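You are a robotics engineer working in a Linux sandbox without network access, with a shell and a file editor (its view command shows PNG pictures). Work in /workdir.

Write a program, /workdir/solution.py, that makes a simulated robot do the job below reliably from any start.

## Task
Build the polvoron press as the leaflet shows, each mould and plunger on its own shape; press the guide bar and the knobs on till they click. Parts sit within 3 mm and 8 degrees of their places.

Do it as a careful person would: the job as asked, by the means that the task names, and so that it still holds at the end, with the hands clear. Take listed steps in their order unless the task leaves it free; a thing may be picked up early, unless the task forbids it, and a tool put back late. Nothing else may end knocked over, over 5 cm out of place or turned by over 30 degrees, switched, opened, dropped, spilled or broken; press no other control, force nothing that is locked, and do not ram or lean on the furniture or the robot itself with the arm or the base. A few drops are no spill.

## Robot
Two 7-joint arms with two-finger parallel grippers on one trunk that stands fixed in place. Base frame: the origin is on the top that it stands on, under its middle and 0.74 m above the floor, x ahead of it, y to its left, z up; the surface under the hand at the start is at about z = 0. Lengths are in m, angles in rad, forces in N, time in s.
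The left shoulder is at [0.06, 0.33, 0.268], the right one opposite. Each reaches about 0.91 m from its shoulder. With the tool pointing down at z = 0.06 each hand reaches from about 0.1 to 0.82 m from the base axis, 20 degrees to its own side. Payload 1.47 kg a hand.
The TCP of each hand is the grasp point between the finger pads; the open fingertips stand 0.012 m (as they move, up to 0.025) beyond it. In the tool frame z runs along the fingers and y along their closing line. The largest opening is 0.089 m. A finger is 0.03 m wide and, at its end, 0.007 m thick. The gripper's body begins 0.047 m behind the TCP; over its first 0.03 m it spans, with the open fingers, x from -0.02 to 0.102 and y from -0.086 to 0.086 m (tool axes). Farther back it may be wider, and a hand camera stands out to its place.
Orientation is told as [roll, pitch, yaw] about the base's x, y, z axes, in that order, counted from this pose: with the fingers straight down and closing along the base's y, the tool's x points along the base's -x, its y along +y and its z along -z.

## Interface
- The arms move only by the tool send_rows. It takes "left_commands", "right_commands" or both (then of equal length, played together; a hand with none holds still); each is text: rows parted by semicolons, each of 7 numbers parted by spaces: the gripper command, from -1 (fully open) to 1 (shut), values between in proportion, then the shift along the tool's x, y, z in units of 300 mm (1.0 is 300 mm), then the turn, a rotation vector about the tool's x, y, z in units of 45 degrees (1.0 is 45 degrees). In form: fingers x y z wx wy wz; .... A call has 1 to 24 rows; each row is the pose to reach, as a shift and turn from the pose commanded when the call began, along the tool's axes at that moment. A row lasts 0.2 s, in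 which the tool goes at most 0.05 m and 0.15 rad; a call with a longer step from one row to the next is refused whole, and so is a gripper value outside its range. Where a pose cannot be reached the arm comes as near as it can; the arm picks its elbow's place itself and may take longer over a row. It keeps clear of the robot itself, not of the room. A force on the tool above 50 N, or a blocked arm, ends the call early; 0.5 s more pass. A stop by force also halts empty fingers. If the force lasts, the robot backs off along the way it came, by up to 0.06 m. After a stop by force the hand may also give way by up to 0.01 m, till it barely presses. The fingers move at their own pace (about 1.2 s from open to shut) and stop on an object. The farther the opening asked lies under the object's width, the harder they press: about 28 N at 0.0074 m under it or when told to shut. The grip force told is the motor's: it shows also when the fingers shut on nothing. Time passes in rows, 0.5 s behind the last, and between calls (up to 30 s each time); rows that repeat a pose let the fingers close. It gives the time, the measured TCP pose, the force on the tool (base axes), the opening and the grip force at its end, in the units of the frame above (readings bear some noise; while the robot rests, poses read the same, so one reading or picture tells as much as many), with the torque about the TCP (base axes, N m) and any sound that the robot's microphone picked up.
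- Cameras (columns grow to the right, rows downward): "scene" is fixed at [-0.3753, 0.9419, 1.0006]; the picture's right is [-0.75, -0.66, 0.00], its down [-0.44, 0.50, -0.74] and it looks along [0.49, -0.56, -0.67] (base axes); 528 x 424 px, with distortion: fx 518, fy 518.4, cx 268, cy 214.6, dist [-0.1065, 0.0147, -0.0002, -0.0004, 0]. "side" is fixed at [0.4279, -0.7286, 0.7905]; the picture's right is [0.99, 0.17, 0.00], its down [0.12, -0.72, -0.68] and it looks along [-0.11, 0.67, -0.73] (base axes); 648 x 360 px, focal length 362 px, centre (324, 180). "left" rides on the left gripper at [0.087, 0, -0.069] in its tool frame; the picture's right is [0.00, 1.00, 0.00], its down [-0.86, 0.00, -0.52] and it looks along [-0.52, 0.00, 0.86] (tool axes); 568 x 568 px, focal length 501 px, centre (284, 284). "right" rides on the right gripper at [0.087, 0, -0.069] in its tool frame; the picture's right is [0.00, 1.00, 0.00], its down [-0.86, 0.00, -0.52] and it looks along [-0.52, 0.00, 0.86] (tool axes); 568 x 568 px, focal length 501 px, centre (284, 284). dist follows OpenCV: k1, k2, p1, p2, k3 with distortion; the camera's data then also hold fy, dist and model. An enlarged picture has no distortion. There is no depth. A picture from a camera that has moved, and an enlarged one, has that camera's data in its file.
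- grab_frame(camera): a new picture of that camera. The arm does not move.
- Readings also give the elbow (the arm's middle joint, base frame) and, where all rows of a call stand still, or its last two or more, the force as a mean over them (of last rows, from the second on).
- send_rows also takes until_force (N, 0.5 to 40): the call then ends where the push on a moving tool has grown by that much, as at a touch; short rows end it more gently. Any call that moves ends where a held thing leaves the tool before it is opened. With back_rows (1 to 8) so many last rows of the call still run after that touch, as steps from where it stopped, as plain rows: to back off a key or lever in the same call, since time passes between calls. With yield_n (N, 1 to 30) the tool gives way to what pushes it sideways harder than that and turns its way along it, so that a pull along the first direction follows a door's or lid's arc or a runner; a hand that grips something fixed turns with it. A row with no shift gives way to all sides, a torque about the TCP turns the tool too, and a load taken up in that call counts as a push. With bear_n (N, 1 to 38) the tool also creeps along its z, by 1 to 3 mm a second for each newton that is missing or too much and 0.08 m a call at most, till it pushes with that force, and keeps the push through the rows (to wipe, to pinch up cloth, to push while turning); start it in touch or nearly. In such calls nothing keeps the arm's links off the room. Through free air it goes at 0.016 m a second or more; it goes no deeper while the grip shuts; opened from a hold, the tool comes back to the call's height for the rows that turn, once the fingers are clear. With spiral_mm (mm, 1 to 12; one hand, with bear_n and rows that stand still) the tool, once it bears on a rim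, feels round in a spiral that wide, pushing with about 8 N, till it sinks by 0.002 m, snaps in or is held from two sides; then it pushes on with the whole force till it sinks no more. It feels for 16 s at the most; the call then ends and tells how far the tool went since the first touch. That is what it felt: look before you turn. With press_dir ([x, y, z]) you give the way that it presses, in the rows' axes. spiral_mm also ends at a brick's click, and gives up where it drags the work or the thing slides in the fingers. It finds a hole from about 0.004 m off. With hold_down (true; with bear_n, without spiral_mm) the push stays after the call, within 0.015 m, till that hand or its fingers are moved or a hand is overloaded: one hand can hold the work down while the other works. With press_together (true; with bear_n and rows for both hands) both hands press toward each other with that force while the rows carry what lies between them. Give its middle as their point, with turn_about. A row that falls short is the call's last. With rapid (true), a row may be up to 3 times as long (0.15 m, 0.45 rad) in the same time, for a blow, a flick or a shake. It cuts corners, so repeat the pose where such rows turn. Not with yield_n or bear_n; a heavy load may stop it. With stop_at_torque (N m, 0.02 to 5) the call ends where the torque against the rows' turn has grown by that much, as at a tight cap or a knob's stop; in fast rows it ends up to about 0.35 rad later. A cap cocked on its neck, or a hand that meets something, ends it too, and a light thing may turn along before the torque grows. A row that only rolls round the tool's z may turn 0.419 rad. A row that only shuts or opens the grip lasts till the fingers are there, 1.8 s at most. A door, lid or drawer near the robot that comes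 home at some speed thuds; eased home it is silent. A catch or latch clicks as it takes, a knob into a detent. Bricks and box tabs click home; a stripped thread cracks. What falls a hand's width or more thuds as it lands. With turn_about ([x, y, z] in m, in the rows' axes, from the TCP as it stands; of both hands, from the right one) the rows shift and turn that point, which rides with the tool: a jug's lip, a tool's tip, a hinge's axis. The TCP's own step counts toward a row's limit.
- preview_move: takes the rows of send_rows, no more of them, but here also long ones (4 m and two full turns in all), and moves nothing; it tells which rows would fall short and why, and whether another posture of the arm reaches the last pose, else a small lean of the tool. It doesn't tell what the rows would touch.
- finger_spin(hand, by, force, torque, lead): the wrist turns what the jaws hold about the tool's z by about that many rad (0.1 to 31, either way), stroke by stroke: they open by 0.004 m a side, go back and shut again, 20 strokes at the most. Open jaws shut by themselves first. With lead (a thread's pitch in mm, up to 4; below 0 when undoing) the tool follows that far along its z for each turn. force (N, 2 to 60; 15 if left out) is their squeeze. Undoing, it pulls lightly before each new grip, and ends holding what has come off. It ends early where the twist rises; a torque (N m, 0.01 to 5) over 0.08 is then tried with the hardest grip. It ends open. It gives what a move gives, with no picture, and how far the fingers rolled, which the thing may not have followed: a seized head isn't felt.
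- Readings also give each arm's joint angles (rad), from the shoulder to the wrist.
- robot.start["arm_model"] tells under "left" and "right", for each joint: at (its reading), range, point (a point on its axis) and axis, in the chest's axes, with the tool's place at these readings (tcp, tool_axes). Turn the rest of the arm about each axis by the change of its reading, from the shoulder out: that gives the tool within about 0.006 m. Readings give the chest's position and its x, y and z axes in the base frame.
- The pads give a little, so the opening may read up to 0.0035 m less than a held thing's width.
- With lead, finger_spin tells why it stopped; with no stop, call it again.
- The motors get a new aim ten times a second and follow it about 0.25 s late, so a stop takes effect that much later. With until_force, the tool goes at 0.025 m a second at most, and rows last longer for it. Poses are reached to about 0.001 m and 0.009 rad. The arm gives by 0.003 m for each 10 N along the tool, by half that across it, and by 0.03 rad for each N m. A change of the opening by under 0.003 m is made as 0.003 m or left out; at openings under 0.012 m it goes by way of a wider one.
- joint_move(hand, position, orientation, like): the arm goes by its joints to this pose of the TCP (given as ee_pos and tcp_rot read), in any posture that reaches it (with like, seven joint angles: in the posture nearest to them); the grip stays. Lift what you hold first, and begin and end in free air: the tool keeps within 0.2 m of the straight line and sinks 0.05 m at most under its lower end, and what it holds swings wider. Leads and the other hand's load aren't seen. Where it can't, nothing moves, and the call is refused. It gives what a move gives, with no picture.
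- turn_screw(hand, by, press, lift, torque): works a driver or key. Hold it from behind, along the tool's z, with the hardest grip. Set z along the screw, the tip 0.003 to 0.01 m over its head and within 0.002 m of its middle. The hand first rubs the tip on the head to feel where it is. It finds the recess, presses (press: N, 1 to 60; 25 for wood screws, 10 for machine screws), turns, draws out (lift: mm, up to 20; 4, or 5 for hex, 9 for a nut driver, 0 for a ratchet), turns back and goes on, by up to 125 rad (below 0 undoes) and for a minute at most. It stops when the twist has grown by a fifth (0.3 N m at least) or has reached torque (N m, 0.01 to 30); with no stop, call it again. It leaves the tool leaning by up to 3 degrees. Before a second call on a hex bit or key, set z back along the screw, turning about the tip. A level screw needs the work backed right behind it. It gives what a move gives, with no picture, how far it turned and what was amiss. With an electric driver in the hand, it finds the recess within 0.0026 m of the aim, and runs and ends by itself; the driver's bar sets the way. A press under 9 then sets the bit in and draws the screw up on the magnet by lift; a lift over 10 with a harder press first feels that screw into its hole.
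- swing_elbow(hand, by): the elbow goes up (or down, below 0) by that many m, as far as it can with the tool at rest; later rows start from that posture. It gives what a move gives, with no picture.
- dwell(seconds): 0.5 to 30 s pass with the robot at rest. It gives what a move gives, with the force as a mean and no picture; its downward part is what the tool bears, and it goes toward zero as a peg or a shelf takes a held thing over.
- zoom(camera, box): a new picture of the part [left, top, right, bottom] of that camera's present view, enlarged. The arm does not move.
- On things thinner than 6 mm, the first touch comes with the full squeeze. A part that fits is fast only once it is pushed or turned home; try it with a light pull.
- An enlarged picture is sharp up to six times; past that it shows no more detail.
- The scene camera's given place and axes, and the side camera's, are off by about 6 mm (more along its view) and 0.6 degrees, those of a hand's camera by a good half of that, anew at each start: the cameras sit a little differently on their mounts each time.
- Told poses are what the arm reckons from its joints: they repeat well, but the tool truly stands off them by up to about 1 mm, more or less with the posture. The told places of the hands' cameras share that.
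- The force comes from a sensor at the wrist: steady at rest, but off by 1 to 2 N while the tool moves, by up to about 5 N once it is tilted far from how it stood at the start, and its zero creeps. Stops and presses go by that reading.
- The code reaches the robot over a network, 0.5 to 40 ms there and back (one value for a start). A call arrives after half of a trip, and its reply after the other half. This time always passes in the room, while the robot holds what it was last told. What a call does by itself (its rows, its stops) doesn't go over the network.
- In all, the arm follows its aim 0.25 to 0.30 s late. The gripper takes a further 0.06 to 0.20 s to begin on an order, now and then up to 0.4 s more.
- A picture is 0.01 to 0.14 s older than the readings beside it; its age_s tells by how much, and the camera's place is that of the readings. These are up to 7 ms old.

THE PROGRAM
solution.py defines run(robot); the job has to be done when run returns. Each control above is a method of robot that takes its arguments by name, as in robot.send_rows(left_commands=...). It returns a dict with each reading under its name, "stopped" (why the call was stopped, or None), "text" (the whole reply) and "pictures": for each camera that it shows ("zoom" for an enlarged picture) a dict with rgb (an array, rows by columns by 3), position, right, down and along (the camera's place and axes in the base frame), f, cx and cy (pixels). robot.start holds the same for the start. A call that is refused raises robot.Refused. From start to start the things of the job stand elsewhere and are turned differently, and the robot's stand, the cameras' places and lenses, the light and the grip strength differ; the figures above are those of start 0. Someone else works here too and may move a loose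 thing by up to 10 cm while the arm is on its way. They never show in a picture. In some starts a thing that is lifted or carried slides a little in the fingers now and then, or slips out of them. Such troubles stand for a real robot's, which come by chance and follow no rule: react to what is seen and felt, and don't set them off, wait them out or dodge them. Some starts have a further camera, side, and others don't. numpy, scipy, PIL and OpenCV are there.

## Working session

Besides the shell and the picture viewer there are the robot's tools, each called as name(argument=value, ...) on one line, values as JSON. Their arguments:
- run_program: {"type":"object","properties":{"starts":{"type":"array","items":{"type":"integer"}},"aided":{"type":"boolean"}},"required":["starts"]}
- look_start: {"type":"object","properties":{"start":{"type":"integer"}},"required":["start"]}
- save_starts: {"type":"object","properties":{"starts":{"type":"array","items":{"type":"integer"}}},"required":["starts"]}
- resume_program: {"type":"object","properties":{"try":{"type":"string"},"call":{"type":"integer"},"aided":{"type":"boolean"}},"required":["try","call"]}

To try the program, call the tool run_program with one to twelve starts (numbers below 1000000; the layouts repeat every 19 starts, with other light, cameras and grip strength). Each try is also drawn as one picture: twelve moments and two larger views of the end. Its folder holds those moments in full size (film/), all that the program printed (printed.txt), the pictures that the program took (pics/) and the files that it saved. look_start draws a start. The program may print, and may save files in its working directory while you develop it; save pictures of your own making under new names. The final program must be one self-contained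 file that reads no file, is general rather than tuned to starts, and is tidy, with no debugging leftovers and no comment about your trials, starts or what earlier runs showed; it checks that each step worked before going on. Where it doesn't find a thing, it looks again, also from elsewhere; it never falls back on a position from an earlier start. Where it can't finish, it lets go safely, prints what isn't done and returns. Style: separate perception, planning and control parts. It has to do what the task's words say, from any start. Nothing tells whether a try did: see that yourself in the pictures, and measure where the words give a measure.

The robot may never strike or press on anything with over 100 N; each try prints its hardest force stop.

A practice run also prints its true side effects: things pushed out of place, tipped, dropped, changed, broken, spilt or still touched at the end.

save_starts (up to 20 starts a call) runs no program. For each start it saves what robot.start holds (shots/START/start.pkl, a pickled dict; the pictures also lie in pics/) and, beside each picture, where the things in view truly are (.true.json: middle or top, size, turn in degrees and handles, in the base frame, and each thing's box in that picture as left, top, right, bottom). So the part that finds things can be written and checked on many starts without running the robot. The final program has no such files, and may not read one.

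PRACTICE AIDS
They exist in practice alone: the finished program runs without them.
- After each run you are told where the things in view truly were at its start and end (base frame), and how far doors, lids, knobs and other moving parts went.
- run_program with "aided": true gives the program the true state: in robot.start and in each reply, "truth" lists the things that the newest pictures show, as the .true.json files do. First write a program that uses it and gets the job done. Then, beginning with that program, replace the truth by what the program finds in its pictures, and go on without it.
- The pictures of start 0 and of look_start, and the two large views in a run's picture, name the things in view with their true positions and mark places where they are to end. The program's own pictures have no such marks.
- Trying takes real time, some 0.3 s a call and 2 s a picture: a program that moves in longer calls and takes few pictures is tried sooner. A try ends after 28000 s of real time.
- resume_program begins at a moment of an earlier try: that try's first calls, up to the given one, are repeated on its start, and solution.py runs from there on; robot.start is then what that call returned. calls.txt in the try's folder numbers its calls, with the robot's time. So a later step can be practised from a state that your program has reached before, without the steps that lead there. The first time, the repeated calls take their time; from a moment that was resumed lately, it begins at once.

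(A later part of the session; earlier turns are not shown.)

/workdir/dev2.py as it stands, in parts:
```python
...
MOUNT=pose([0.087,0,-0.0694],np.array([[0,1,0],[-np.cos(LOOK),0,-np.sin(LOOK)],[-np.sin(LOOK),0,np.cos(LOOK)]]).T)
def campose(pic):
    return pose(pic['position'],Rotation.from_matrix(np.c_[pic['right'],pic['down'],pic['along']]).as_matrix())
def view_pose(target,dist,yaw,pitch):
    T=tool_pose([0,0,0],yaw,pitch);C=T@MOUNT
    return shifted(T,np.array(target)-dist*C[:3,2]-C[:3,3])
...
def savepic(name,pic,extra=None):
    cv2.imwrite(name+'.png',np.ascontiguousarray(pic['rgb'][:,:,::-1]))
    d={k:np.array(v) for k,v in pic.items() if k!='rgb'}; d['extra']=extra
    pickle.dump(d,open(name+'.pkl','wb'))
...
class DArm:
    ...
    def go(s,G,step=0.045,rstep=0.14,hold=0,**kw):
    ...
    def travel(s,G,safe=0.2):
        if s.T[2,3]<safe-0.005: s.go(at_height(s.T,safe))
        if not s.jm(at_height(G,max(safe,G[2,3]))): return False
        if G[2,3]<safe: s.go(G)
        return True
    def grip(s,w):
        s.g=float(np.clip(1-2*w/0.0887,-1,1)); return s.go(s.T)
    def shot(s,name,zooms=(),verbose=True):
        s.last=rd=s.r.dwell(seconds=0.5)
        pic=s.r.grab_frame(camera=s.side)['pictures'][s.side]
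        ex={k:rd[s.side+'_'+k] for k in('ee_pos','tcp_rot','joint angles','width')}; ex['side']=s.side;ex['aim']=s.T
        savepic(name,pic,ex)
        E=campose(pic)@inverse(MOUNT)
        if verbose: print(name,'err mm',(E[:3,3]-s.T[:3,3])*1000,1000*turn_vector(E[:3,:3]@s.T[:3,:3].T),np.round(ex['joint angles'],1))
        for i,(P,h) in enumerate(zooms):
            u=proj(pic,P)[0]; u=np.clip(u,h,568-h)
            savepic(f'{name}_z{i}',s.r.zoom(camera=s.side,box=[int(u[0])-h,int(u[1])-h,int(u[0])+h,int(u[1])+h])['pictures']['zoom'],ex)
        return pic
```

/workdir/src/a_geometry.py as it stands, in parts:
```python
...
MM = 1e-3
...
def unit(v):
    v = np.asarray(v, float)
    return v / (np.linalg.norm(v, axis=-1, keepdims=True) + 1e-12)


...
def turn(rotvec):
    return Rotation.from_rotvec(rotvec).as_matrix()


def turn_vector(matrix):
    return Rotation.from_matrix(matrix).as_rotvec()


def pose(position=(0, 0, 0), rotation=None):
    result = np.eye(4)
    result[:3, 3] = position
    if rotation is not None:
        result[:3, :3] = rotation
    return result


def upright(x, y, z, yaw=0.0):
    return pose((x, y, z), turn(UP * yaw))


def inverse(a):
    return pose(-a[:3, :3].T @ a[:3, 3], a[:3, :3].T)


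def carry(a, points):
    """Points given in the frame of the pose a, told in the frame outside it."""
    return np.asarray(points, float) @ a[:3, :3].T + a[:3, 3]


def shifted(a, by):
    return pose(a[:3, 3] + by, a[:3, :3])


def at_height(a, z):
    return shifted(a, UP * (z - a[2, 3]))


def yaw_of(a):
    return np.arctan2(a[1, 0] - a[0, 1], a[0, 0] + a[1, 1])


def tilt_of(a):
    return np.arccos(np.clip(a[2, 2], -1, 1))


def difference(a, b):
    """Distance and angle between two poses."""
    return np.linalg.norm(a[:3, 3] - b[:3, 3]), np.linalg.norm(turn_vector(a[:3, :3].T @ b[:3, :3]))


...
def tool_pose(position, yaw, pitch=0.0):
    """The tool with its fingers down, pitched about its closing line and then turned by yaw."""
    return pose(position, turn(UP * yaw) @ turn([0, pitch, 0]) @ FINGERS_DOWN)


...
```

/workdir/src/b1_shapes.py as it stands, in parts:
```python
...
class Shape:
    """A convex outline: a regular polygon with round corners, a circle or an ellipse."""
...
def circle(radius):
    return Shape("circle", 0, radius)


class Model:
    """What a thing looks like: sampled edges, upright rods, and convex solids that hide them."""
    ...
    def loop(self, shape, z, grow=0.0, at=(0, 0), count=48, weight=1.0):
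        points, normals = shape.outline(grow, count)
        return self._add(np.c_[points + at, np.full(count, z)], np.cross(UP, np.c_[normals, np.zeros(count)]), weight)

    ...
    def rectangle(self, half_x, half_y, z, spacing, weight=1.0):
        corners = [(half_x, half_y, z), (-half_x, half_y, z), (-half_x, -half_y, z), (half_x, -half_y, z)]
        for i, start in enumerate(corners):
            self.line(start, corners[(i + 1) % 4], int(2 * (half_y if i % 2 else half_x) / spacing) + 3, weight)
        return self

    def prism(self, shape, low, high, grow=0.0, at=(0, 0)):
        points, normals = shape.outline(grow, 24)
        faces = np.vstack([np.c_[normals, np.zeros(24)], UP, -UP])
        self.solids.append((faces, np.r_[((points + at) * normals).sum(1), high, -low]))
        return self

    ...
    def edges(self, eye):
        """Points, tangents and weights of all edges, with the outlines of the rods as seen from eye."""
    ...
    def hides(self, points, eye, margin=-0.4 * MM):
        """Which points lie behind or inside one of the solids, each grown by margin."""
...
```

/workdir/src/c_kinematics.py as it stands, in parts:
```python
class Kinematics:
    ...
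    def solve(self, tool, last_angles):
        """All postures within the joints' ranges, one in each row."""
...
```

```bash
cd /workdir; cat > src/b2_kit.py <<'E'
PLATE_Z, BOSS_Z, SHOULDER_Z, POST_Z, POST_X = 20 * MM, 24.8 * MM, 68.6 * MM, 109 * MM, 140 * MM
MOULD_HEIGHT, MOULD_WALL = 24 * MM, 3.5 * MM
HEAD_HEIGHT, PLUNGER_HEIGHT, STEM_RADIUS = 9.4 * MM, 78.1 * MM, 4 * MM
BAR_HALF_LENGTH, BAR_HALF_WIDTH, BAR_HEIGHT = 151 * MM, 13 * MM, 12 * MM
KNOB_RADIUS, KNOB_HEIGHT, KNOB_BORE_DEPTH = 11.85 * MM, 19 * MM, 12 * MM
DOT_Y, DOT_RADIUS = -36 * MM, 5.92 * MM


@dataclass(frozen=True)
class Station:
    """One of the five places along the bed: its raised shape and the colour of its dot and knob."""
    x: float
    shape: Shape
    colour: str


STATIONS = (
    Station(-104 * MM, Shape("round", 0, 15.6 * MM), "red"),
    Station(-52 * MM, Shape("square", 4, 14.06 * MM, 3.65 * MM), "blue"),
    Station(0.0, Shape("oval", 0, 12.6 * MM, long_radius=20.6 * MM), "yellow"),
    Station(52 * MM, Shape("triangular", 3, 11.6 * MM, 3.64 * MM, -np.pi / 2), "green"),
    Station(104 * MM, Shape("six-sided", 6, 15.07 * MM, 2.9 * MM), "purple"),
)


def bed_model():
    model = Model().rectangle(152 * MM, 45.7 * MM, PLATE_Z, 8 * MM, 0.2)
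    for station in STATIONS:
        at, shape = (station.x, 0), station.shape
        model.loop(circle(DOT_RADIUS), PLATE_Z, at=(station.x, DOT_Y), count=20)
        model.loop(shape, BOSS_Z, -1.36 * MM, at, 36).loop(shape, PLATE_Z, 0, at, 36, 0.5)
        model.prism(shape, PLATE_Z, BOSS_Z - 1.4 * MM, 0, at)
    for at in ((-POST_X, 0), (POST_X, 0)):
        model.rod(8 * MM, PLATE_Z, SHOULDER_Z, at, 0.5).loop(circle(8 * MM), SHOULDER_Z, at=at, count=16, weight=0.5)
        model.rod(4 * MM, SHOULDER_Z, POST_Z - 3.3 * MM, at, 0.5)
    return model


def mould_model(shape):
    model = Model().loop(shape, MOULD_HEIGHT, MOULD_WALL).loop(shape, MOULD_HEIGHT, 1.3 * MM)
    return model.loop(shape, 0, MOULD_WALL, count=32, weight=0.3).prism(shape, 0, MOULD_HEIGHT, MOULD_WALL)


def plunger_model(shape):
    model = Model().loop(shape, HEAD_HEIGHT, -0.18 * MM, count=64).loop(shape, 1.3 * MM, -0.18 * MM, weight=0.3)
    model.prism(shape, 0, HEAD_HEIGHT, -0.18 * MM)
    model.rod(6.48 * MM, HEAD_HEIGHT, 38.8 * MM, weight=0.7).rod(STEM_RADIUS, 41 * MM, 75.8 * MM, weight=0.7)
    model.loop(circle(6.48 * MM), HEAD_HEIGHT, count=16, weight=0.3)
    model.loop(circle(6.48 * MM), 38.8 * MM, count=16, weight=0.3)
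    model.loop(circle(STEM_RADIUS), 75.8 * MM, count=12, weight=0.5)
    return model.loop(circle(2.53 * MM), PLUNGER_HEIGHT, count=12, weight=0.7)


def bar_model():
    model = Model().rectangle(BAR_HALF_LENGTH, BAR_HALF_WIDTH, BAR_HEIGHT, 5 * MM)
    model.rectangle(BAR_HALF_LENGTH, BAR_HALF_WIDTH, 0, 10 * MM, 0.2)
    for x, radius in [(s.x, 5.05 * MM) for s in STATIONS] + [(-POST_X, 4.55 * MM), (POST_X, 4.55 * MM)]:
        model.loop(circle(radius), BAR_HEIGHT, at=(x, 0), count=20)
    return model.box((-BAR_HALF_LENGTH, -BAR_HALF_WIDTH, 0), (BAR_HALF_LENGTH, BAR_HALF_WIDTH, BAR_HEIGHT))


def knob_model():
    side = circle(KNOB_RADIUS)
    model = Model().rod(KNOB_RADIUS, 0, 16 * MM).loop(side, 16 * MM).loop(side, 0, weight=0.6)
    return model.loop(side, 9.2 * MM, count=24, weight=0.3)


FINGER_HALF_WIDTH, FULL_OPENING = 15 * MM, 88.7 * MM


def fingertip_reach(opening):
    """How far the fingertips stand beyond the TCP; they swing forward as they close."""
    sideways = 35 * MM - (FULL_OPENING - opening) / 2
    return np.sqrt((54.7 * MM) ** 2 - sideways ** 2) - 30 * MM


def finger_model(opening):
    """The two fingers as solids in the tool's frame."""
    model, tip = Model(), fingertip_reach(opening)
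    for low, high in ((opening / 2, opening / 2 + 30 * MM), (-opening / 2 - 30 * MM, -opening / 2)):
        model.box((-FINGER_HALF_WIDTH, low, -47 * MM), (FINGER_HALF_WIDTH, high, tip))
    return model
E
cat > src/d1_views.py <<'E'
def picture_pose(picture):
    axes = np.c_[picture["right"], picture["down"], picture["along"]]
    return pose(picture["position"], Rotation.from_matrix(axes).as_matrix())


class View:
    """A picture from a hand's camera, with the poses of the tool and of the camera."""

    def __init__(self, picture, tool, mount, opening):
        self.rgb = np.ascontiguousarray(picture["rgb"])
        self.tool, self.camera, self.opening = tool, tool @ mount, opening
        self.focal = float(picture["f"])
        self.centre = np.array([picture["cx"], picture["cy"]], float) - 0.5
        self.size = np.array(self.rgb.shape[1::-1])
        self._tones, self._fields = {}, {}

    def project(self, points):
        local = carry(inverse(self.camera), points)
        return local[..., :2] / np.maximum(local[..., 2:], 1e-3) * self.focal + self.centre

    def pixel_size(self, point):
        return carry(inverse(self.camera), point)[..., 2] / self.focal

    def on_plane(self, pixels, z):
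        rays = np.c_[(np.atleast_2d(pixels) - self.centre) / self.focal, np.ones(len(np.atleast_2d(pixels)))]
        rays = rays @ self.camera[:3, :3].T
        return self.camera[:3, 3] + rays * (z - self.camera[2, 3]) / np.minimum(rays[:, 2:], -0.05)

    def shows(self, points, blockers=()):
        """Which points lie in the picture, clear of the fingers and of the (model, pose) blockers."""
        pixels = self.project(points)
        clear = ((pixels > 4) & (pixels < self.size - 5)).all(1)
        for model, place in [(finger_model(self.opening), self.tool), *blockers]:
            if clear.any():
                local = inverse(place)
                clear[clear] = ~model.hides(carry(local, points[clear]), carry(local, self.camera[:3, 3]), 1.2 * MM)
        return clear

    def colours(self, points):
        pixels = np.clip(np.round(self.project(points)), 0, self.size - 1).astype(int)
        return np.exp(self.tone(1)[pixels[:, 1], pixels[:, 0]]) - 20

    def tone(self, level):
        """The logarithm of the colours, blurred more with each level."""
        if level not in self._tones:
            self._tones[level] = cv2.GaussianBlur(np.log(self.rgb + np.float32(20)), (0, 0), 0.7 * 2 ** level)
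        return self._tones[level]

    def direction_field(self, level, blur):
        key = level, round(blur, 1)
        if key not in self._fields:
            self._fields[key] = cv2.GaussianBlur(edge_directions(self.tone(level), 2 ** level), (0, 0), blur)
        return self._fields[key]

    def nearest_edges(self, pixels, normals, reach):
        """For each pixel: how far along its normal the likeliest edge lies, and how clear it is (0 to 1)."""
        step = max(0.5, reach / 12)
        image = self.tone(int(np.clip(np.round(np.log2(step) + 0.5), 0, 3)))
        half = int(np.ceil(reach / step)) + 2
        offsets = np.arange(-half, half + 1) * step
        along = np.c_[-normals[:, 1], normals[:, 0]] * max(1, step)
        profile = 0
        for aside in (-2, 0, 2):
            at = (pixels[:, None] + offsets[:, None] * normals[:, None] + aside * along[:, None]).astype(np.float32)
            profile = profile + cv2.remap(image, at, None, cv2.INTER_LINEAR, borderMode=cv2.BORDER_REPLICATE) / 3
        slope = np.linalg.norm(profile[:, 2:] - profile[:, :-2], axis=2) * max(1, 1 / step)
        before, here, after, offsets = slope[:, :-2], slope[:, 1:-1], slope[:, 2:], offsets[2:-2]
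        merit = np.minimum(here, 0.25) * (here >= before) * (here > after) * np.exp(-1.4 * (offsets / reach) ** 2)
        best = np.arange(len(pixels)), merit.argmax(1)
        before, here, after = before[best], here[best], after[best]
        fine = np.clip(0.5 * (before - after) / (before - 2 * here + after - 1e-9), -1, 1)
        return offsets[best[1]] + step * fine, np.clip((here - 0.03) / 0.08, 0, 1) * (merit[best] > 0)


def edge_directions(tone, scale=1.0):
    """Edges as doubled-angle vectors whose length saturates at 1, whatever their contrast."""
    dx, dy = (cv2.Sobel(tone, cv2.CV_32F, a, 1 - a, scale=scale / 8) for a in (1, 0))
    xx, yy, xy = (dx * dx).sum(2), (dy * dy).sum(2), (dx * dy).sum(2)
    floor = max(0.05 ** 2, 12 * float(np.median((xx + yy)[::4, ::4])))
    return np.dstack([xx - yy, 2 * xy]) / (xx + yy + floor)[..., None]


def doubled(normals):
    return np.stack([normals[..., 0] ** 2 - normals[..., 1] ** 2, 2 * normals[..., 0] * normals[..., 1]], -1)


def visible_edges(view, model, place, blockers):
    """The model's edge points that the view shows: base-frame points, pixel normals and weights."""
    eye = carry(inverse(place), view.camera[:3, 3])
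    points, tangents, weights = model.edges(eye)
    keep = ~model.hides(points, eye)
    points, tangents, weights = carry(place, points[keep]), tangents[keep] @ place[:3, :3].T, weights[keep]
    keep = view.shows(points, blockers)
    points, tangents, weights = points[keep], tangents[keep], weights[keep]
    along = view.project(points + 0.1 * MM * tangents) - view.project(points)
    return points, unit(np.c_[along[:, 1], -along[:, 0]]), weights


@dataclass
class EdgeMatch:
    """How far a model's edge points lie off the picture's edges, and how a twist would change that."""
    points: np.ndarray
    gradients: np.ndarray
    misses: np.ndarray
    clarity: np.ndarray
    weights: np.ndarray
    noise: float

    @classmethod
    def make(cls, view, model, place, blockers, reach):
        points, normals, weights = visible_edges(view, model, place, blockers)
        if len(points) < 6:
            return None
        pixels, sizes = view.project(points), view.pixel_size(points)
        offsets, clarity = view.nearest_edges(pixels, normals, max(2.0, reach / np.median(sizes)))
        gradients = np.c_[normals, -(normals * (pixels - view.centre)).sum(1) / view.focal] @ view.camera[:3, :3].T
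        return cls(points, gradients, -offsets * sizes, clarity, weights, max(0.1 * MM, 0.35 * np.median(sizes)))

    def slopes(self, pivot):
        """The change of the misses with a shift along, and a turn about, the axes of the pose pivot."""
        moments = np.cross(self.points - pivot[:3, 3], self.gradients)
        return np.c_[self.gradients @ pivot[:3, :3], moments @ pivot[:3, :3]]

    def trust(self, misses, reach):
        """Robust weights; neighbouring points err together, so a view counts as a few dozen readings."""
        share = min(1.0, 40 / self.weights.sum())
        width = max(0.25 * reach, 2 * self.noise)
        return share * self.weights * self.clarity / self.noise ** 2 / (1 + (misses / width) ** 2) ** 2

    def agreeing(self):
        return self.weights * self.clarity * (np.abs(self.misses) < 3 * self.noise)


def twist(values):
    return pose(values[:3], turn(values[3:]))


def solve_twists(matches, slopes, values, spread, reach):
    """The robust least-squares step of the values, which are expected to lie within spread of zero."""
    step = np.zeros(len(values))
    for _ in range(6):
        normal, pull = np.diag(1 / spread ** 2), values / spread ** 2
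        for match, slope in zip(matches, slopes):
            trust = match.trust(match.misses + slope @ step, reach)
            normal, pull = normal + slope.T @ (trust[:, None] * slope), pull + slope.T @ (trust * match.misses)
        step = -np.linalg.solve(normal, pull)
    return step


@dataclass
class Fit:
    """A pose, the share of the visible edges that agree with it, and how many were visible."""
    pose: np.ndarray
    score: float
    support: float

    def good(self, least=0.55):
        return self.score >= least and self.support >= 15


def refine(model, start, views, spread, blockers=(), reach=2 * MM, axes=None, expected=None):
    """Fits the model to the views' edges; spread tells how far it may shift along and turn about the axes."""
    expected = start if expected is None else expected
    pivot = pose(carry(expected, model.points.mean(0)), axes)
    offset = inverse(pivot) @ start @ inverse(expected) @ pivot
    values, place = np.r_[offset[:3, 3], turn_vector(offset[:3, :3])], start
    for share in (1.0, 0.7, 0.45, 0.3, 0.2, None):
        now = max(reach * share, 0.5 * MM) if share else 0.5 * MM
        matches = [m for m in (EdgeMatch.make(view, model, place, blockers, now) for view in views) if m]
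        if not matches:
            return Fit(place, 0.0, 0.0)
        if share:
            moved = shifted(pivot, pivot[:3, :3] @ values[:3])
            values = values + solve_twists(matches, [m.slopes(moved) for m in matches], values, np.array(spread), now)
            place = pivot @ twist(values) @ inverse(pivot) @ expected
    support = sum(m.weights.sum() for m in matches)
    return Fit(place, sum(m.agreeing().sum() for m in matches) / support, support)


def search(model, starts, view, span, blockers=(), axes=np.eye(3), step=MM):
    """Slides each start pose over the first two axes; gives (merit, pose) for each, the best first."""
    size = float(view.pixel_size(carry(starts[0], model.points.mean(0))))
    field = view.direction_field(int(np.clip(np.round(np.log2(0.3 * MM / size)), 0, 3)), max(0.6, 0.55 * step / size))
    line = np.arange(-span, span + step / 2, step)
    shifts = np.stack(np.meshgrid(line, line), -1).reshape(-1, 2) @ axes[:, :2].T
    results = []
    for start in starts:
        points, normals, weights = visible_edges(view, model, start, blockers)
        if len(points) >= 6:
            pixels = view.project(points + shifts[:, None]).astype(np.float32)
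            found = cv2.remap(field, pixels, None, cv2.INTER_LINEAR)
            merit = np.einsum("gpc,pc->g", found, doubled(normals) * weights[:, None]) / (weights.sum() + 5)
            results.append((merit.max(), shifted(start, shifts[merit.argmax()])))
    return sorted(results, key=lambda result: -result[0])
E
cat > dev3.py <<'E'
exec(open('/workdir/dev2.py').read())
for _f in ('b1_shapes','b2_kit','d1_views'): exec(open(f'/workdir/src/{_f}.py').read())
def mkview(pic,corr,opening=0.0887):
    return View(pic,picture_pose(pic)@inverse(MOUNT),MOUNT@corr,opening)
def draw(v,items,blockers=()):
    im=v.rgb[:,:,::-1].copy()
    for M,P in items:
        for u in v.project(visible_edges(v,M,P,blockers)[0]): cv2.circle(im,tuple(np.round(u*16).astype(int)),18,(0,255,0),-1,cv2.LINE_AA,4)
    return im
def desc(P): return f'{np.round(P[:3,3]*1000,2)} yaw {np.degrees(yaw_of(P)):.2f} tilt {np.degrees(tilt_of(P)):.2f}'
E
cat > solution.py <<'E'
exec(open('/workdir/dev3.py').read())
cal=np.load('/workdir/cal1.npy');CORR={'right':pose(cal[:3]*MM,turn(cal[3:6]*5*MM)),'left':pose(cal[6:9]*MM,turn(cal[9:12]*5*MM))}
def run(robot):
    T={t['name']:t for t in robot.start['truth']}
    L=DArm(robot,'left');R=DArm(robot,'right')
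    known=set(robot.start)|{'truth'}
    def rep(a,tag):
        r=a.last;s=a.side
        print(tag,r['time_s'],np.array(r[s+'_ee_pos'])*1000,'F',r[s+'_force'],'w',r[s+'_width'],r[s+'_grasp_force'],r['stopped'],{k:v for k,v in r.items() if k not in known and 'allow' not in k})
    def look(a,name,P=None,half=0.03):
        a.last=robot.dwell(seconds=0.5)
        if P is None: pic=robot.grab_frame(camera=a.side)['pictures'][a.side]
        else:
            C=a.T@MOUNT@CORR[a.side];p=carry(inverse(C),P);u=p[:2]/p[2]*501.4+284;h=int(min(283,max(48,half/p[2]*501.4)));u=np.clip(u,h,568-h).astype(int)
            pic=robot.zoom(camera=a.side,box=[int(u[0]-h),int(u[1]-h),int(u[0]+h),int(u[1]+h)])['pictures']['zoom']
        v=mkview(pic,CORR[a.side],a.last[a.side+'_width']);savepic(name,pic,dict(side=a.side,width=a.last[a.side+'_width']));a.T=v.tool
        return v
    # the left hand as seen by the right camera
    L.travel(tool_pose([0.36,0.1,0.22],-np.pi))
    for j,(yaw,w) in enumerate([(-np.pi,0.0887),(-np.pi,0.04),(-np.pi,0.0),(-1.5*np.pi,0.04)]):
        L.grip(w);L.go(tool_pose([0.36,0.1,0.22],yaw))
        if j==0: R.travel(view_pose([0.36,0.1,0.25],0.33,-1.5*np.pi,-0.95))
        look(R,f'hand{j}');look(R,f'handz{j}',[0.36,0.1,0.25],0.1);look(L,f'self{j}');pickle.dump(L.T,open(f'handT{j}.pkl','wb'))
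    R.travel(tool_pose([0.3,-0.36,0.3],-3.14))
    L.grip(0.06)
    B=upright(0.3365,0.0127,0,np.radians(14.03));BM=bed_model()
    st=STATIONS[2];M=mould_model(st.shape);t=T['oval mould'];P=upright(*t['centre'][:2],0.004,np.radians(t['yaw']))
    yaw=yaw_of(P)-1.5*np.pi
    L.travel(tool_pose(P[:3,3]+[0,0,0.11],yaw))
    v=look(L,'m_hover',P[:3,3]+[0,0,0.012],0.04)
    f=refine(M,search(M,[P],v,0.006)[0][1],[v],[5*MM,5*MM,2*MM,1e-3,1e-3,0.1]);print(desc(f.pose),f.score,f.support);P=f.pose
    L.go(tool_pose(P[:3,3]+[0,0,0.009+fingertip_reach(0.032)],yaw_of(P)+0.5*np.pi));rep(L,'down')
    L.grip(0.0);rep(L,'grip')
    v=look(L,'m_grip');H=inverse(v.tool)@P
    L.go(shifted(L.T,[0,0,0.12]));rep(L,'lift')
    Tg=B@upright(st.x,0,PLATE_Z)
    G=min([Tg@upright(0,0,0,a)@inverse(H) for a in(0,np.pi)],key=lambda G:difference(G,L.T)[1])
    L.go(at_height(G,0.17));L.go(shifted(G,[0,0,0.03]))
    v=look(L,'m_place');vz=look(L,'m_placez',Tg[:3,3]+[0,0,0.03],0.05)
    f=refine(M,vz.tool@H,[vz],[4*MM,2*MM,2*MM,0.01,0.05,0.05],axes=vz.tool[:3,:3]);print('held',f.score,f.support,desc(inverse(vz.tool@H)@f.pose));H=inverse(vz.tool)@f.pose
    fb=refine(BM,B,[v,vz],[3*MM,3*MM,0.3*MM,1e-3,1e-3,0.02],[(M,f.pose)]);print('bed',desc(fb.pose),fb.score,fb.support);B=fb.pose
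    cv2.imwrite('m_fit.png',draw(vz,[(M,f.pose),(BM,B)]))
    Tg=B@upright(st.x,0,PLATE_Z)
    G=min([Tg@upright(0,0,0,a)@inverse(H) for a in(0,np.pi)],key=lambda G:difference(G,L.T)[1])
    L.go(shifted(G,[0,0,0.008]));v=look(L,'m_near',Tg[:3,3]+[0,0,0.02],0.04);print('near err',desc(inverse(Tg)@v.tool@H))
    L.go(shifted(G,[0,0,-0.003]),step=0.002,until_force=6);rep(L,'seat');print('G',G[:3,3]*1000)
    L.last=robot.dwell(seconds=0.5);rep(L,'dwell')
    L.grip(0.042);rep(L,'open')
    L.go(shifted(L.T,[0,0,0.06]));v=look(L,'m_done',Tg[:3,3]+[0,0,0.02],0.04)
    f=refine(M,Tg,[v],[2*MM,2*MM,2*MM,0.02,0.02,0.05]);print('placed',f.score,desc(inverse(Tg)@f.pose))
    L.go(at_height(L.T,0.2))
E
```

```text
(no output)
```

run_program(starts=[0], aided=true)

```text
start 0: the program ran to its end; ended at 61 s after 61 calls; force stops 0; side effects: none; picture: runs/006_start0/film.png
truly, at the start (base frame, m): press bed middle [0.337, 0.013, 0.055], turned 14.0 degrees; round mould middle [0.433, 0.235, 0.016], turned -144.0 degrees; round plunger middle [0.364, -0.173, 0.039], turned -155.0 degrees; square mould middle [0.256, 0.207, 0.016], turned -175.0 degrees; square plunger middle [0.463, -0.141, 0.039], turned -43.0 degrees; oval mould middle [0.447, 0.314, 0.016], turned 64.0 degrees; oval plunger middle [0.13, -0.206, 0.039], turned 77.0 degrees; triangular mould middle [0.344, 0.225, 0.016], turned -13.0 degrees; triangular plunger middle [0.44, -0.214, 0.043], turned 87.0 degrees; six-sided mould middle [0.269, 0.298, 0.016], turned 40.0 degrees; six-sided plunger middle [0.327, -0.275, 0.043], turned -12.0 degrees; red knob middle [0.411, 0.388, 0.014], turned -90.0 degrees; blue knob middle [0.221, 0.424, 0.014], turned -46.0 degrees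; yellow knob middle [0.467, 0.388, 0.014], turned -90.0 degrees; green knob middle [0.299, 0.388, 0.014], turned -90.0 degrees; purple knob middle [0.355, 0.388, 0.014], turned -90.0 degrees
truly, at the end (base frame, m): press bed middle [0.337, 0.013, 0.055], turned 14.0 degrees; round mould middle [0.433, 0.235, 0.016], turned -144.0 degrees; round plunger middle [0.364, -0.173, 0.039], turned -155.0 degrees; square mould middle [0.256, 0.207, 0.016], turned -175.0 degrees; square plunger middle [0.463, -0.141, 0.039], turned -43.0 degrees; oval mould middle [0.337, 0.013, 0.032], turned 12.0 degrees; oval plunger middle [0.13, -0.206, 0.039], turned 77.0 degrees; triangular mould middle [0.344, 0.225, 0.016], turned -13.0 degrees; triangular plunger middle [0.44, -0.214, 0.043], turned 87.0 degrees; six-sided mould middle [0.269, 0.298, 0.016], turned 40.0 degrees; six-sided plunger middle [0.327, -0.275, 0.043], turned -12.0 degrees; red knob middle [0.411, 0.388, 0.014], turned -90.0 degrees; blue knob middle [0.221, 0.424, 0.014], turned -46.0 degrees; yellow knob middle [0.467, 0.388, 0.014], turned -90.0 degrees; green knob middle [0.299, 0.388, 0.014], turned -90.0 degrees; purple knob middle [0.355, 0.388, 0.014], turned -90.0 degrees
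refused it found no way there; nothing moved
[446.29 314.33   4.01] yaw 64.46 tilt 0.00 0.9970149253731344 100.49999999999999
down 43.0 [447.7 314.9  37.6] F [-0.1, 0.2, 0.1] w 0.06 0.1 None {}
grip 44.3 [447.4 314.9  37.4] F [-0.3, 0.5, 0.2] w 0.032 27.8 None {'left_mean force': [-0.35, 0.34, 0.18], 'right_mean force': [0.07, 0.43, -0.27]}
lift 46.6 [446.1 314.5 156.9] F [0.0, 0.3, -0.4] w 0.032 20.8 None {}
held 0.24039524012048596 86.20000000000002 [ 0.12 -1.55 -0.36] yaw 2.25 tilt 1.03
bed [336.35  12.83  -0.07] yaw 14.07 tilt 0.01 0.9483773695907071 264.2
near err [-0.8  -1.35  7.37] yaw 0.19 tilt 0.47
seat 55.2 [337.2  12.3  60.2] F [-2.6, -1.0, 0.9] w 0.032 27.8 stopped in row 4 (left hand): the force on the tool changed by as much as was asked; the commanded pose now lies on the row's line, as far along as the tool got {'stopped in row 4 (left hand)': "the force on the tool changed by as much as was asked; the commanded pose now lies on the row's line, as far along as the tool got"}
G [336.555  14.338  53.807]
dwell 56.2 [337.1  12.4  60.3] F [-2.5, -3.7, 0.3] w 0.032 28.4 None {'left_mean force': [-2.5, -3.17, 0.33], 'right_mean force': [0.04, 0.43, -0.27]}
open 57.8 [337.2  12.5  60.2] F [-0.1, 0.2, 0.1] w 0.0425 0.1 None {'left_mean force': [-0.29, 0.09, 0.15], 'right_mean force': [0.05, 0.42, -0.27]}
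placed 0.9970238095238095 [ 0.49  0.36 -0.4 ] yaw -2.04 tilt 0.19
```

```bash
cd /workdir; ls; ls src runs; wc -l src/*.py dev*.py; cat src/a_geometry.py src/b1_shapes.py src/b2_kit.py
```

```text
__pycache__
cal0.npy
cal1.npy
cal1.py
dev2.py
dev3.py
devlib.py
geo.py
geo_bed.py
geo_bed2.py
geo_parts.py
geo_parts2.py
mg.py
mont.py
ortho.py
pics
runs
shots
solution.py
src
start0
summ.py
t1.py
t2.py
view
runs:
002_start0
003_start0
004_start0
005_start0
006_start0

src:
a_geometry.py
b1_shapes.py
b2_kit.py
c_kinematics.py
d1_views.py
   89 src/a_geometry.py
  105 src/b1_shapes.py
   82 src/b2_kit.py
   84 src/c_kinematics.py
  194 src/d1_views.py
   70 dev2.py
   10 dev3.py
   51 devlib.py
  685 total
"""Builds the polvoron press: moulds, plungers, guide bar and knobs, in the leaflet's order."""
import itertools
from dataclasses import dataclass, field

import cv2
import numpy as np
from scipy import ndimage
from scipy.spatial.transform import Rotation

# ======================================================================================
# Geometry. Poses are 4 x 4 matrices in the base frame; lengths are in m, angles in rad.
# ======================================================================================

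MM = 1e-3
UP = np.array([0.0, 0.0, 1.0])
FINGERS_DOWN = np.diag([-1.0, 1.0, -1.0])


def unit(v):
    v = np.asarray(v, float)
    return v / (np.linalg.norm(v, axis=-1, keepdims=True) + 1e-12)


def wrap(angle, period=2 * np.pi):
    return (angle + period / 2) % period - period / 2


def turn(rotvec):
    return Rotation.from_rotvec(rotvec).as_matrix()


def turn_vector(matrix):
    return Rotation.from_matrix(matrix).as_rotvec()


def pose(position=(0, 0, 0), rotation=None):
    result = np.eye(4)
    result[:3, 3] = position
    if rotation is not None:
        result[:3, :3] = rotation
    return result


def upright(x, y, z, yaw=0.0):
    return pose((x, y, z), turn(UP * yaw))


def inverse(a):
    return pose(-a[:3, :3].T @ a[:3, 3], a[:3, :3].T)


def carry(a, points):
    """Points given in the frame of the pose a, told in the frame outside it."""
    return np.asarray(points, float) @ a[:3, :3].T + a[:3, 3]


def shifted(a, by):
    return pose(a[:3, 3] + by, a[:3, :3])


def at_height(a, z):
    return shifted(a, UP * (z - a[2, 3]))


def yaw_of(a):
    return np.arctan2(a[1, 0] - a[0, 1], a[0, 0] + a[1, 1])


def tilt_of(a):
    return np.arccos(np.clip(a[2, 2], -1, 1))


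def difference(a, b):
    """Distance and angle between two poses."""
    return np.linalg.norm(a[:3, 3] - b[:3, 3]), np.linalg.norm(turn_vector(a[:3, :3].T @ b[:3, :3]))


def between(a, b, share):
    swing = turn_vector(a[:3, :3].T @ b[:3, :3])
    return pose(a[:3, 3] + share * (b[:3, 3] - a[:3, 3]), a[:3, :3] @ turn(share * swing))


def tool_pose(position, yaw, pitch=0.0):
    """The tool with its fingers down, pitched about its closing line and then turned by yaw."""
    return pose(position, turn(UP * yaw) @ turn([0, pitch, 0]) @ FINGERS_DOWN)


def tool_yaw(tool):
    return np.arctan2(-tool[0, 1], tool[1, 1])
@dataclass(frozen=True)
class Shape:
    """A convex outline: a regular polygon with round corners, a circle or an ellipse."""
    name: str
    sides: int
    inradius: float
    corner: float = 0.0
    first_side: float = 0.0
    long_radius: float = 0.0

    @property
    def period(self):
        """The smallest turn that maps the outline onto itself; 0 for a circle."""
        return 2 * np.pi / self.sides if self.sides else (np.pi if self.long_radius else 0.0)

    def outline(self, grow=0.0, count=48):
        """Evenly spaced points on the outline moved outward by grow, with their normals."""
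        angles = np.linspace(0, 2 * np.pi, 361) + self.first_side + 1e-4
        normals = np.c_[np.cos(angles), np.sin(angles)]
        if self.sides:
            facing = angles - wrap(angles - self.first_side - self.period / 2, self.period)
            radius = max(self.corner + grow, 0.0)
            core = (self.inradius + grow - radius) / np.cos(np.pi / self.sides)
            points = core * np.c_[np.cos(facing), np.sin(facing)] + radius * normals
        else:
            radii = np.array([self.inradius, self.long_radius or self.inradius])
            points = radii ** 2 * normals / np.linalg.norm(radii * normals, axis=1, keepdims=True) + grow * normals
        length = np.r_[0, np.cumsum(np.linalg.norm(np.diff(points, axis=0), axis=1))]
        stations = (np.arange(count) + 0.5) * length[-1] / count
        points, normals = (np.c_[np.interp(stations, length, v[:, 0]), np.interp(stations, length, v[:, 1])]
                           for v in (points, normals))
        return points, unit(normals)


def circle(radius):
    return Shape("circle", 0, radius)


class Model:
    """What a thing looks like: sampled edges, upright rods, and convex solids that hide them."""

    def __init__(self):
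        self.points, self.tangents, self.weights = np.zeros((0, 3)), np.zeros((0, 3)), np.zeros(0)
        self.rods, self.solids = [], []

    def _add(self, points, tangents, weight):
        self.points = np.vstack([self.points, points])
        self.tangents = np.vstack([self.tangents, tangents])
        self.weights = np.r_[self.weights, np.full(len(points), weight)]
        return self

    def loop(self, shape, z, grow=0.0, at=(0, 0), count=48, weight=1.0):
        points, normals = shape.outline(grow, count)
        return self._add(np.c_[points + at, np.full(count, z)], np.cross(UP, np.c_[normals, np.zeros(count)]), weight)

    def line(self, start, end, count, weight=1.0):
        start, end = np.array(start, float), np.array(end, float)
        points = start + np.outer((np.arange(count) + 0.5) / count, end - start)
        return self._add(points, np.tile(unit(end - start), (count, 1)), weight)

    def rectangle(self, half_x, half_y, z, spacing, weight=1.0):
        corners = [(half_x, half_y, z), (-half_x, half_y, z), (-half_x, -half_y, z), (half_x, -half_y, z)]
        for i, start in enumerate(corners):
            self.line(start, corners[(i + 1) % 4], int(2 * (half_y if i % 2 else half_x) / spacing) + 3, weight)
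        return self

    def prism(self, shape, low, high, grow=0.0, at=(0, 0)):
        points, normals = shape.outline(grow, 24)
        faces = np.vstack([np.c_[normals, np.zeros(24)], UP, -UP])
        self.solids.append((faces, np.r_[((points + at) * normals).sum(1), high, -low]))
        return self

    def box(self, low, high):
        self.solids.append((np.vstack([np.eye(3), -np.eye(3)]), np.r_[high, np.negative(low)]))
        return self

    def rod(self, radius, low, high, at=(0, 0), weight=1.0):
        self.rods.append((np.array(at, float), radius, low, high, weight))
        return self.prism(circle(radius), low, high, at=at)

    def edges(self, eye):
        """Points, tangents and weights of all edges, with the outlines of the rods as seen from eye."""
        seen = Model()._add(self.points, self.tangents, 1.0)
        seen.weights = self.weights
        for at, radius, low, high, weight in self.rods:
            toward = eye[:2] - at
            distance = np.linalg.norm(toward)
            if distance > 1.5 * radius:
                for sign in (1, -1):
                    angle = np.arctan2(toward[1], toward[0]) + sign * np.arccos(radius / distance)
                    foot = at + radius * np.array([np.cos(angle), np.sin(angle)])
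                    seen.line([*foot, low], [*foot, high], int((high - low) / (3 * MM)) + 2, weight)
        return seen.points, seen.tangents, seen.weights

    def hides(self, points, eye, margin=-0.4 * MM):
        """Which points lie behind or inside one of the solids, each grown by margin."""
        hidden = np.zeros(len(points), bool)
        for faces, offsets in self.solids:
            room = offsets + margin - points @ faces.T
            rate = (eye - points) @ faces.T
            rate = np.where(np.abs(rate) < 1e-12, 1e-12, rate)
            enter = np.where(rate < 0, room / rate, 0).max(1, initial=0)
            leave = np.where(rate > 0, room / rate, 1).min(1, initial=1)
            hidden |= enter < leave
        return hidden
PLATE_Z, BOSS_Z, SHOULDER_Z, POST_Z, POST_X = 20 * MM, 24.8 * MM, 68.6 * MM, 109 * MM, 140 * MM
MOULD_HEIGHT, MOULD_WALL = 24 * MM, 3.5 * MM
HEAD_HEIGHT, PLUNGER_HEIGHT, STEM_RADIUS = 9.4 * MM, 78.1 * MM, 4 * MM
BAR_HALF_LENGTH, BAR_HALF_WIDTH, BAR_HEIGHT = 151 * MM, 13 * MM, 12 * MM
KNOB_RADIUS, KNOB_HEIGHT, KNOB_BORE_DEPTH = 11.85 * MM, 19 * MM, 12 * MM
DOT_Y, DOT_RADIUS = -36 * MM, 5.92 * MM


@dataclass(frozen=True)
class Station:
    """One of the five places along the bed: its raised shape and the colour of its dot and knob."""
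    x: float
    shape: Shape
    colour: str


STATIONS = (
    Station(-104 * MM, Shape("round", 0, 15.6 * MM), "red"),
    Station(-52 * MM, Shape("square", 4, 14.06 * MM, 3.65 * MM), "blue"),
    Station(0.0, Shape("oval", 0, 12.6 * MM, long_radius=20.6 * MM), "yellow"),
    Station(52 * MM, Shape("triangular", 3, 11.6 * MM, 3.64 * MM, -np.pi / 2), "green"),
    Station(104 * MM, Shape("six-sided", 6, 15.07 * MM, 2.9 * MM), "purple"),
)


def bed_model():
    model = Model().rectangle(152 * MM, 45.7 * MM, PLATE_Z, 8 * MM, 0.2)
    for station in STATIONS:
        at, shape = (station.x, 0), station.shape
        model.loop(circle(DOT_RADIUS), PLATE_Z, at=(station.x, DOT_Y), count=20)
        model.loop(shape, BOSS_Z, -1.36 * MM, at, 36).loop(shape, PLATE_Z, 0, at, 36, 0.5)
        model.prism(shape, PLATE_Z, BOSS_Z - 1.4 * MM, 0, at)
    for at in ((-POST_X, 0), (POST_X, 0)):
        model.rod(8 * MM, PLATE_Z, SHOULDER_Z, at, 0.5).loop(circle(8 * MM), SHOULDER_Z, at=at, count=16, weight=0.5)
        model.rod(4 * MM, SHOULDER_Z, POST_Z - 3.3 * MM, at, 0.5)
    return model


def mould_model(shape):
    model = Model().loop(shape, MOULD_HEIGHT, MOULD_WALL).loop(shape, MOULD_HEIGHT, 1.3 * MM)
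    return model.loop(shape, 0, MOULD_WALL, count=32, weight=0.3).prism(shape, 0, MOULD_HEIGHT, MOULD_WALL)


def plunger_model(shape):
    model = Model().loop(shape, HEAD_HEIGHT, -0.18 * MM, count=64).loop(shape, 1.3 * MM, -0.18 * MM, weight=0.3)
    model.prism(shape, 0, HEAD_HEIGHT, -0.18 * MM)
    model.rod(6.48 * MM, HEAD_HEIGHT, 38.8 * MM, weight=0.7).rod(STEM_RADIUS, 41 * MM, 75.8 * MM, weight=0.7)
    model.loop(circle(6.48 * MM), HEAD_HEIGHT, count=16, weight=0.3)
    model.loop(circle(6.48 * MM), 38.8 * MM, count=16, weight=0.3)
    model.loop(circle(STEM_RADIUS), 75.8 * MM, count=12, weight=0.5)
    return model.loop(circle(2.53 * MM), PLUNGER_HEIGHT, count=12, weight=0.7)


def bar_model():
    model = Model().rectangle(BAR_HALF_LENGTH, BAR_HALF_WIDTH, BAR_HEIGHT, 5 * MM)
    model.rectangle(BAR_HALF_LENGTH, BAR_HALF_WIDTH, 0, 10 * MM, 0.2)
    for x, radius in [(s.x, 5.05 * MM) for s in STATIONS] + [(-POST_X, 4.55 * MM), (POST_X, 4.55 * MM)]:
        model.loop(circle(radius), BAR_HEIGHT, at=(x, 0), count=20)
    return model.box((-BAR_HALF_LENGTH, -BAR_HALF_WIDTH, 0), (BAR_HALF_LENGTH, BAR_HALF_WIDTH, BAR_HEIGHT))


def knob_model():
    side = circle(KNOB_RADIUS)
    model = Model().rod(KNOB_RADIUS, 0, 16 * MM).loop(side, 16 * MM).loop(side, 0, weight=0.6)
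    return model.loop(side, 9.2 * MM, count=24, weight=0.3)


FINGER_HALF_WIDTH, FULL_OPENING = 15 * MM, 88.7 * MM


def fingertip_reach(opening):
    """How far the fingertips stand beyond the TCP; they swing forward as they close."""
    sideways = 35 * MM - (FULL_OPENING - opening) / 2
    return np.sqrt((54.7 * MM) ** 2 - sideways ** 2) - 30 * MM


def finger_model(opening):
    """The two fingers as solids in the tool's frame."""
    model, tip = Model(), fingertip_reach(opening)
    for low, high in ((opening / 2, opening / 2 + 30 * MM), (-opening / 2 - 30 * MM, -opening / 2)):
        model.box((-FINGER_HALF_WIDTH, low, -47 * MM), (FINGER_HALF_WIDTH, high, tip))
    return model
```

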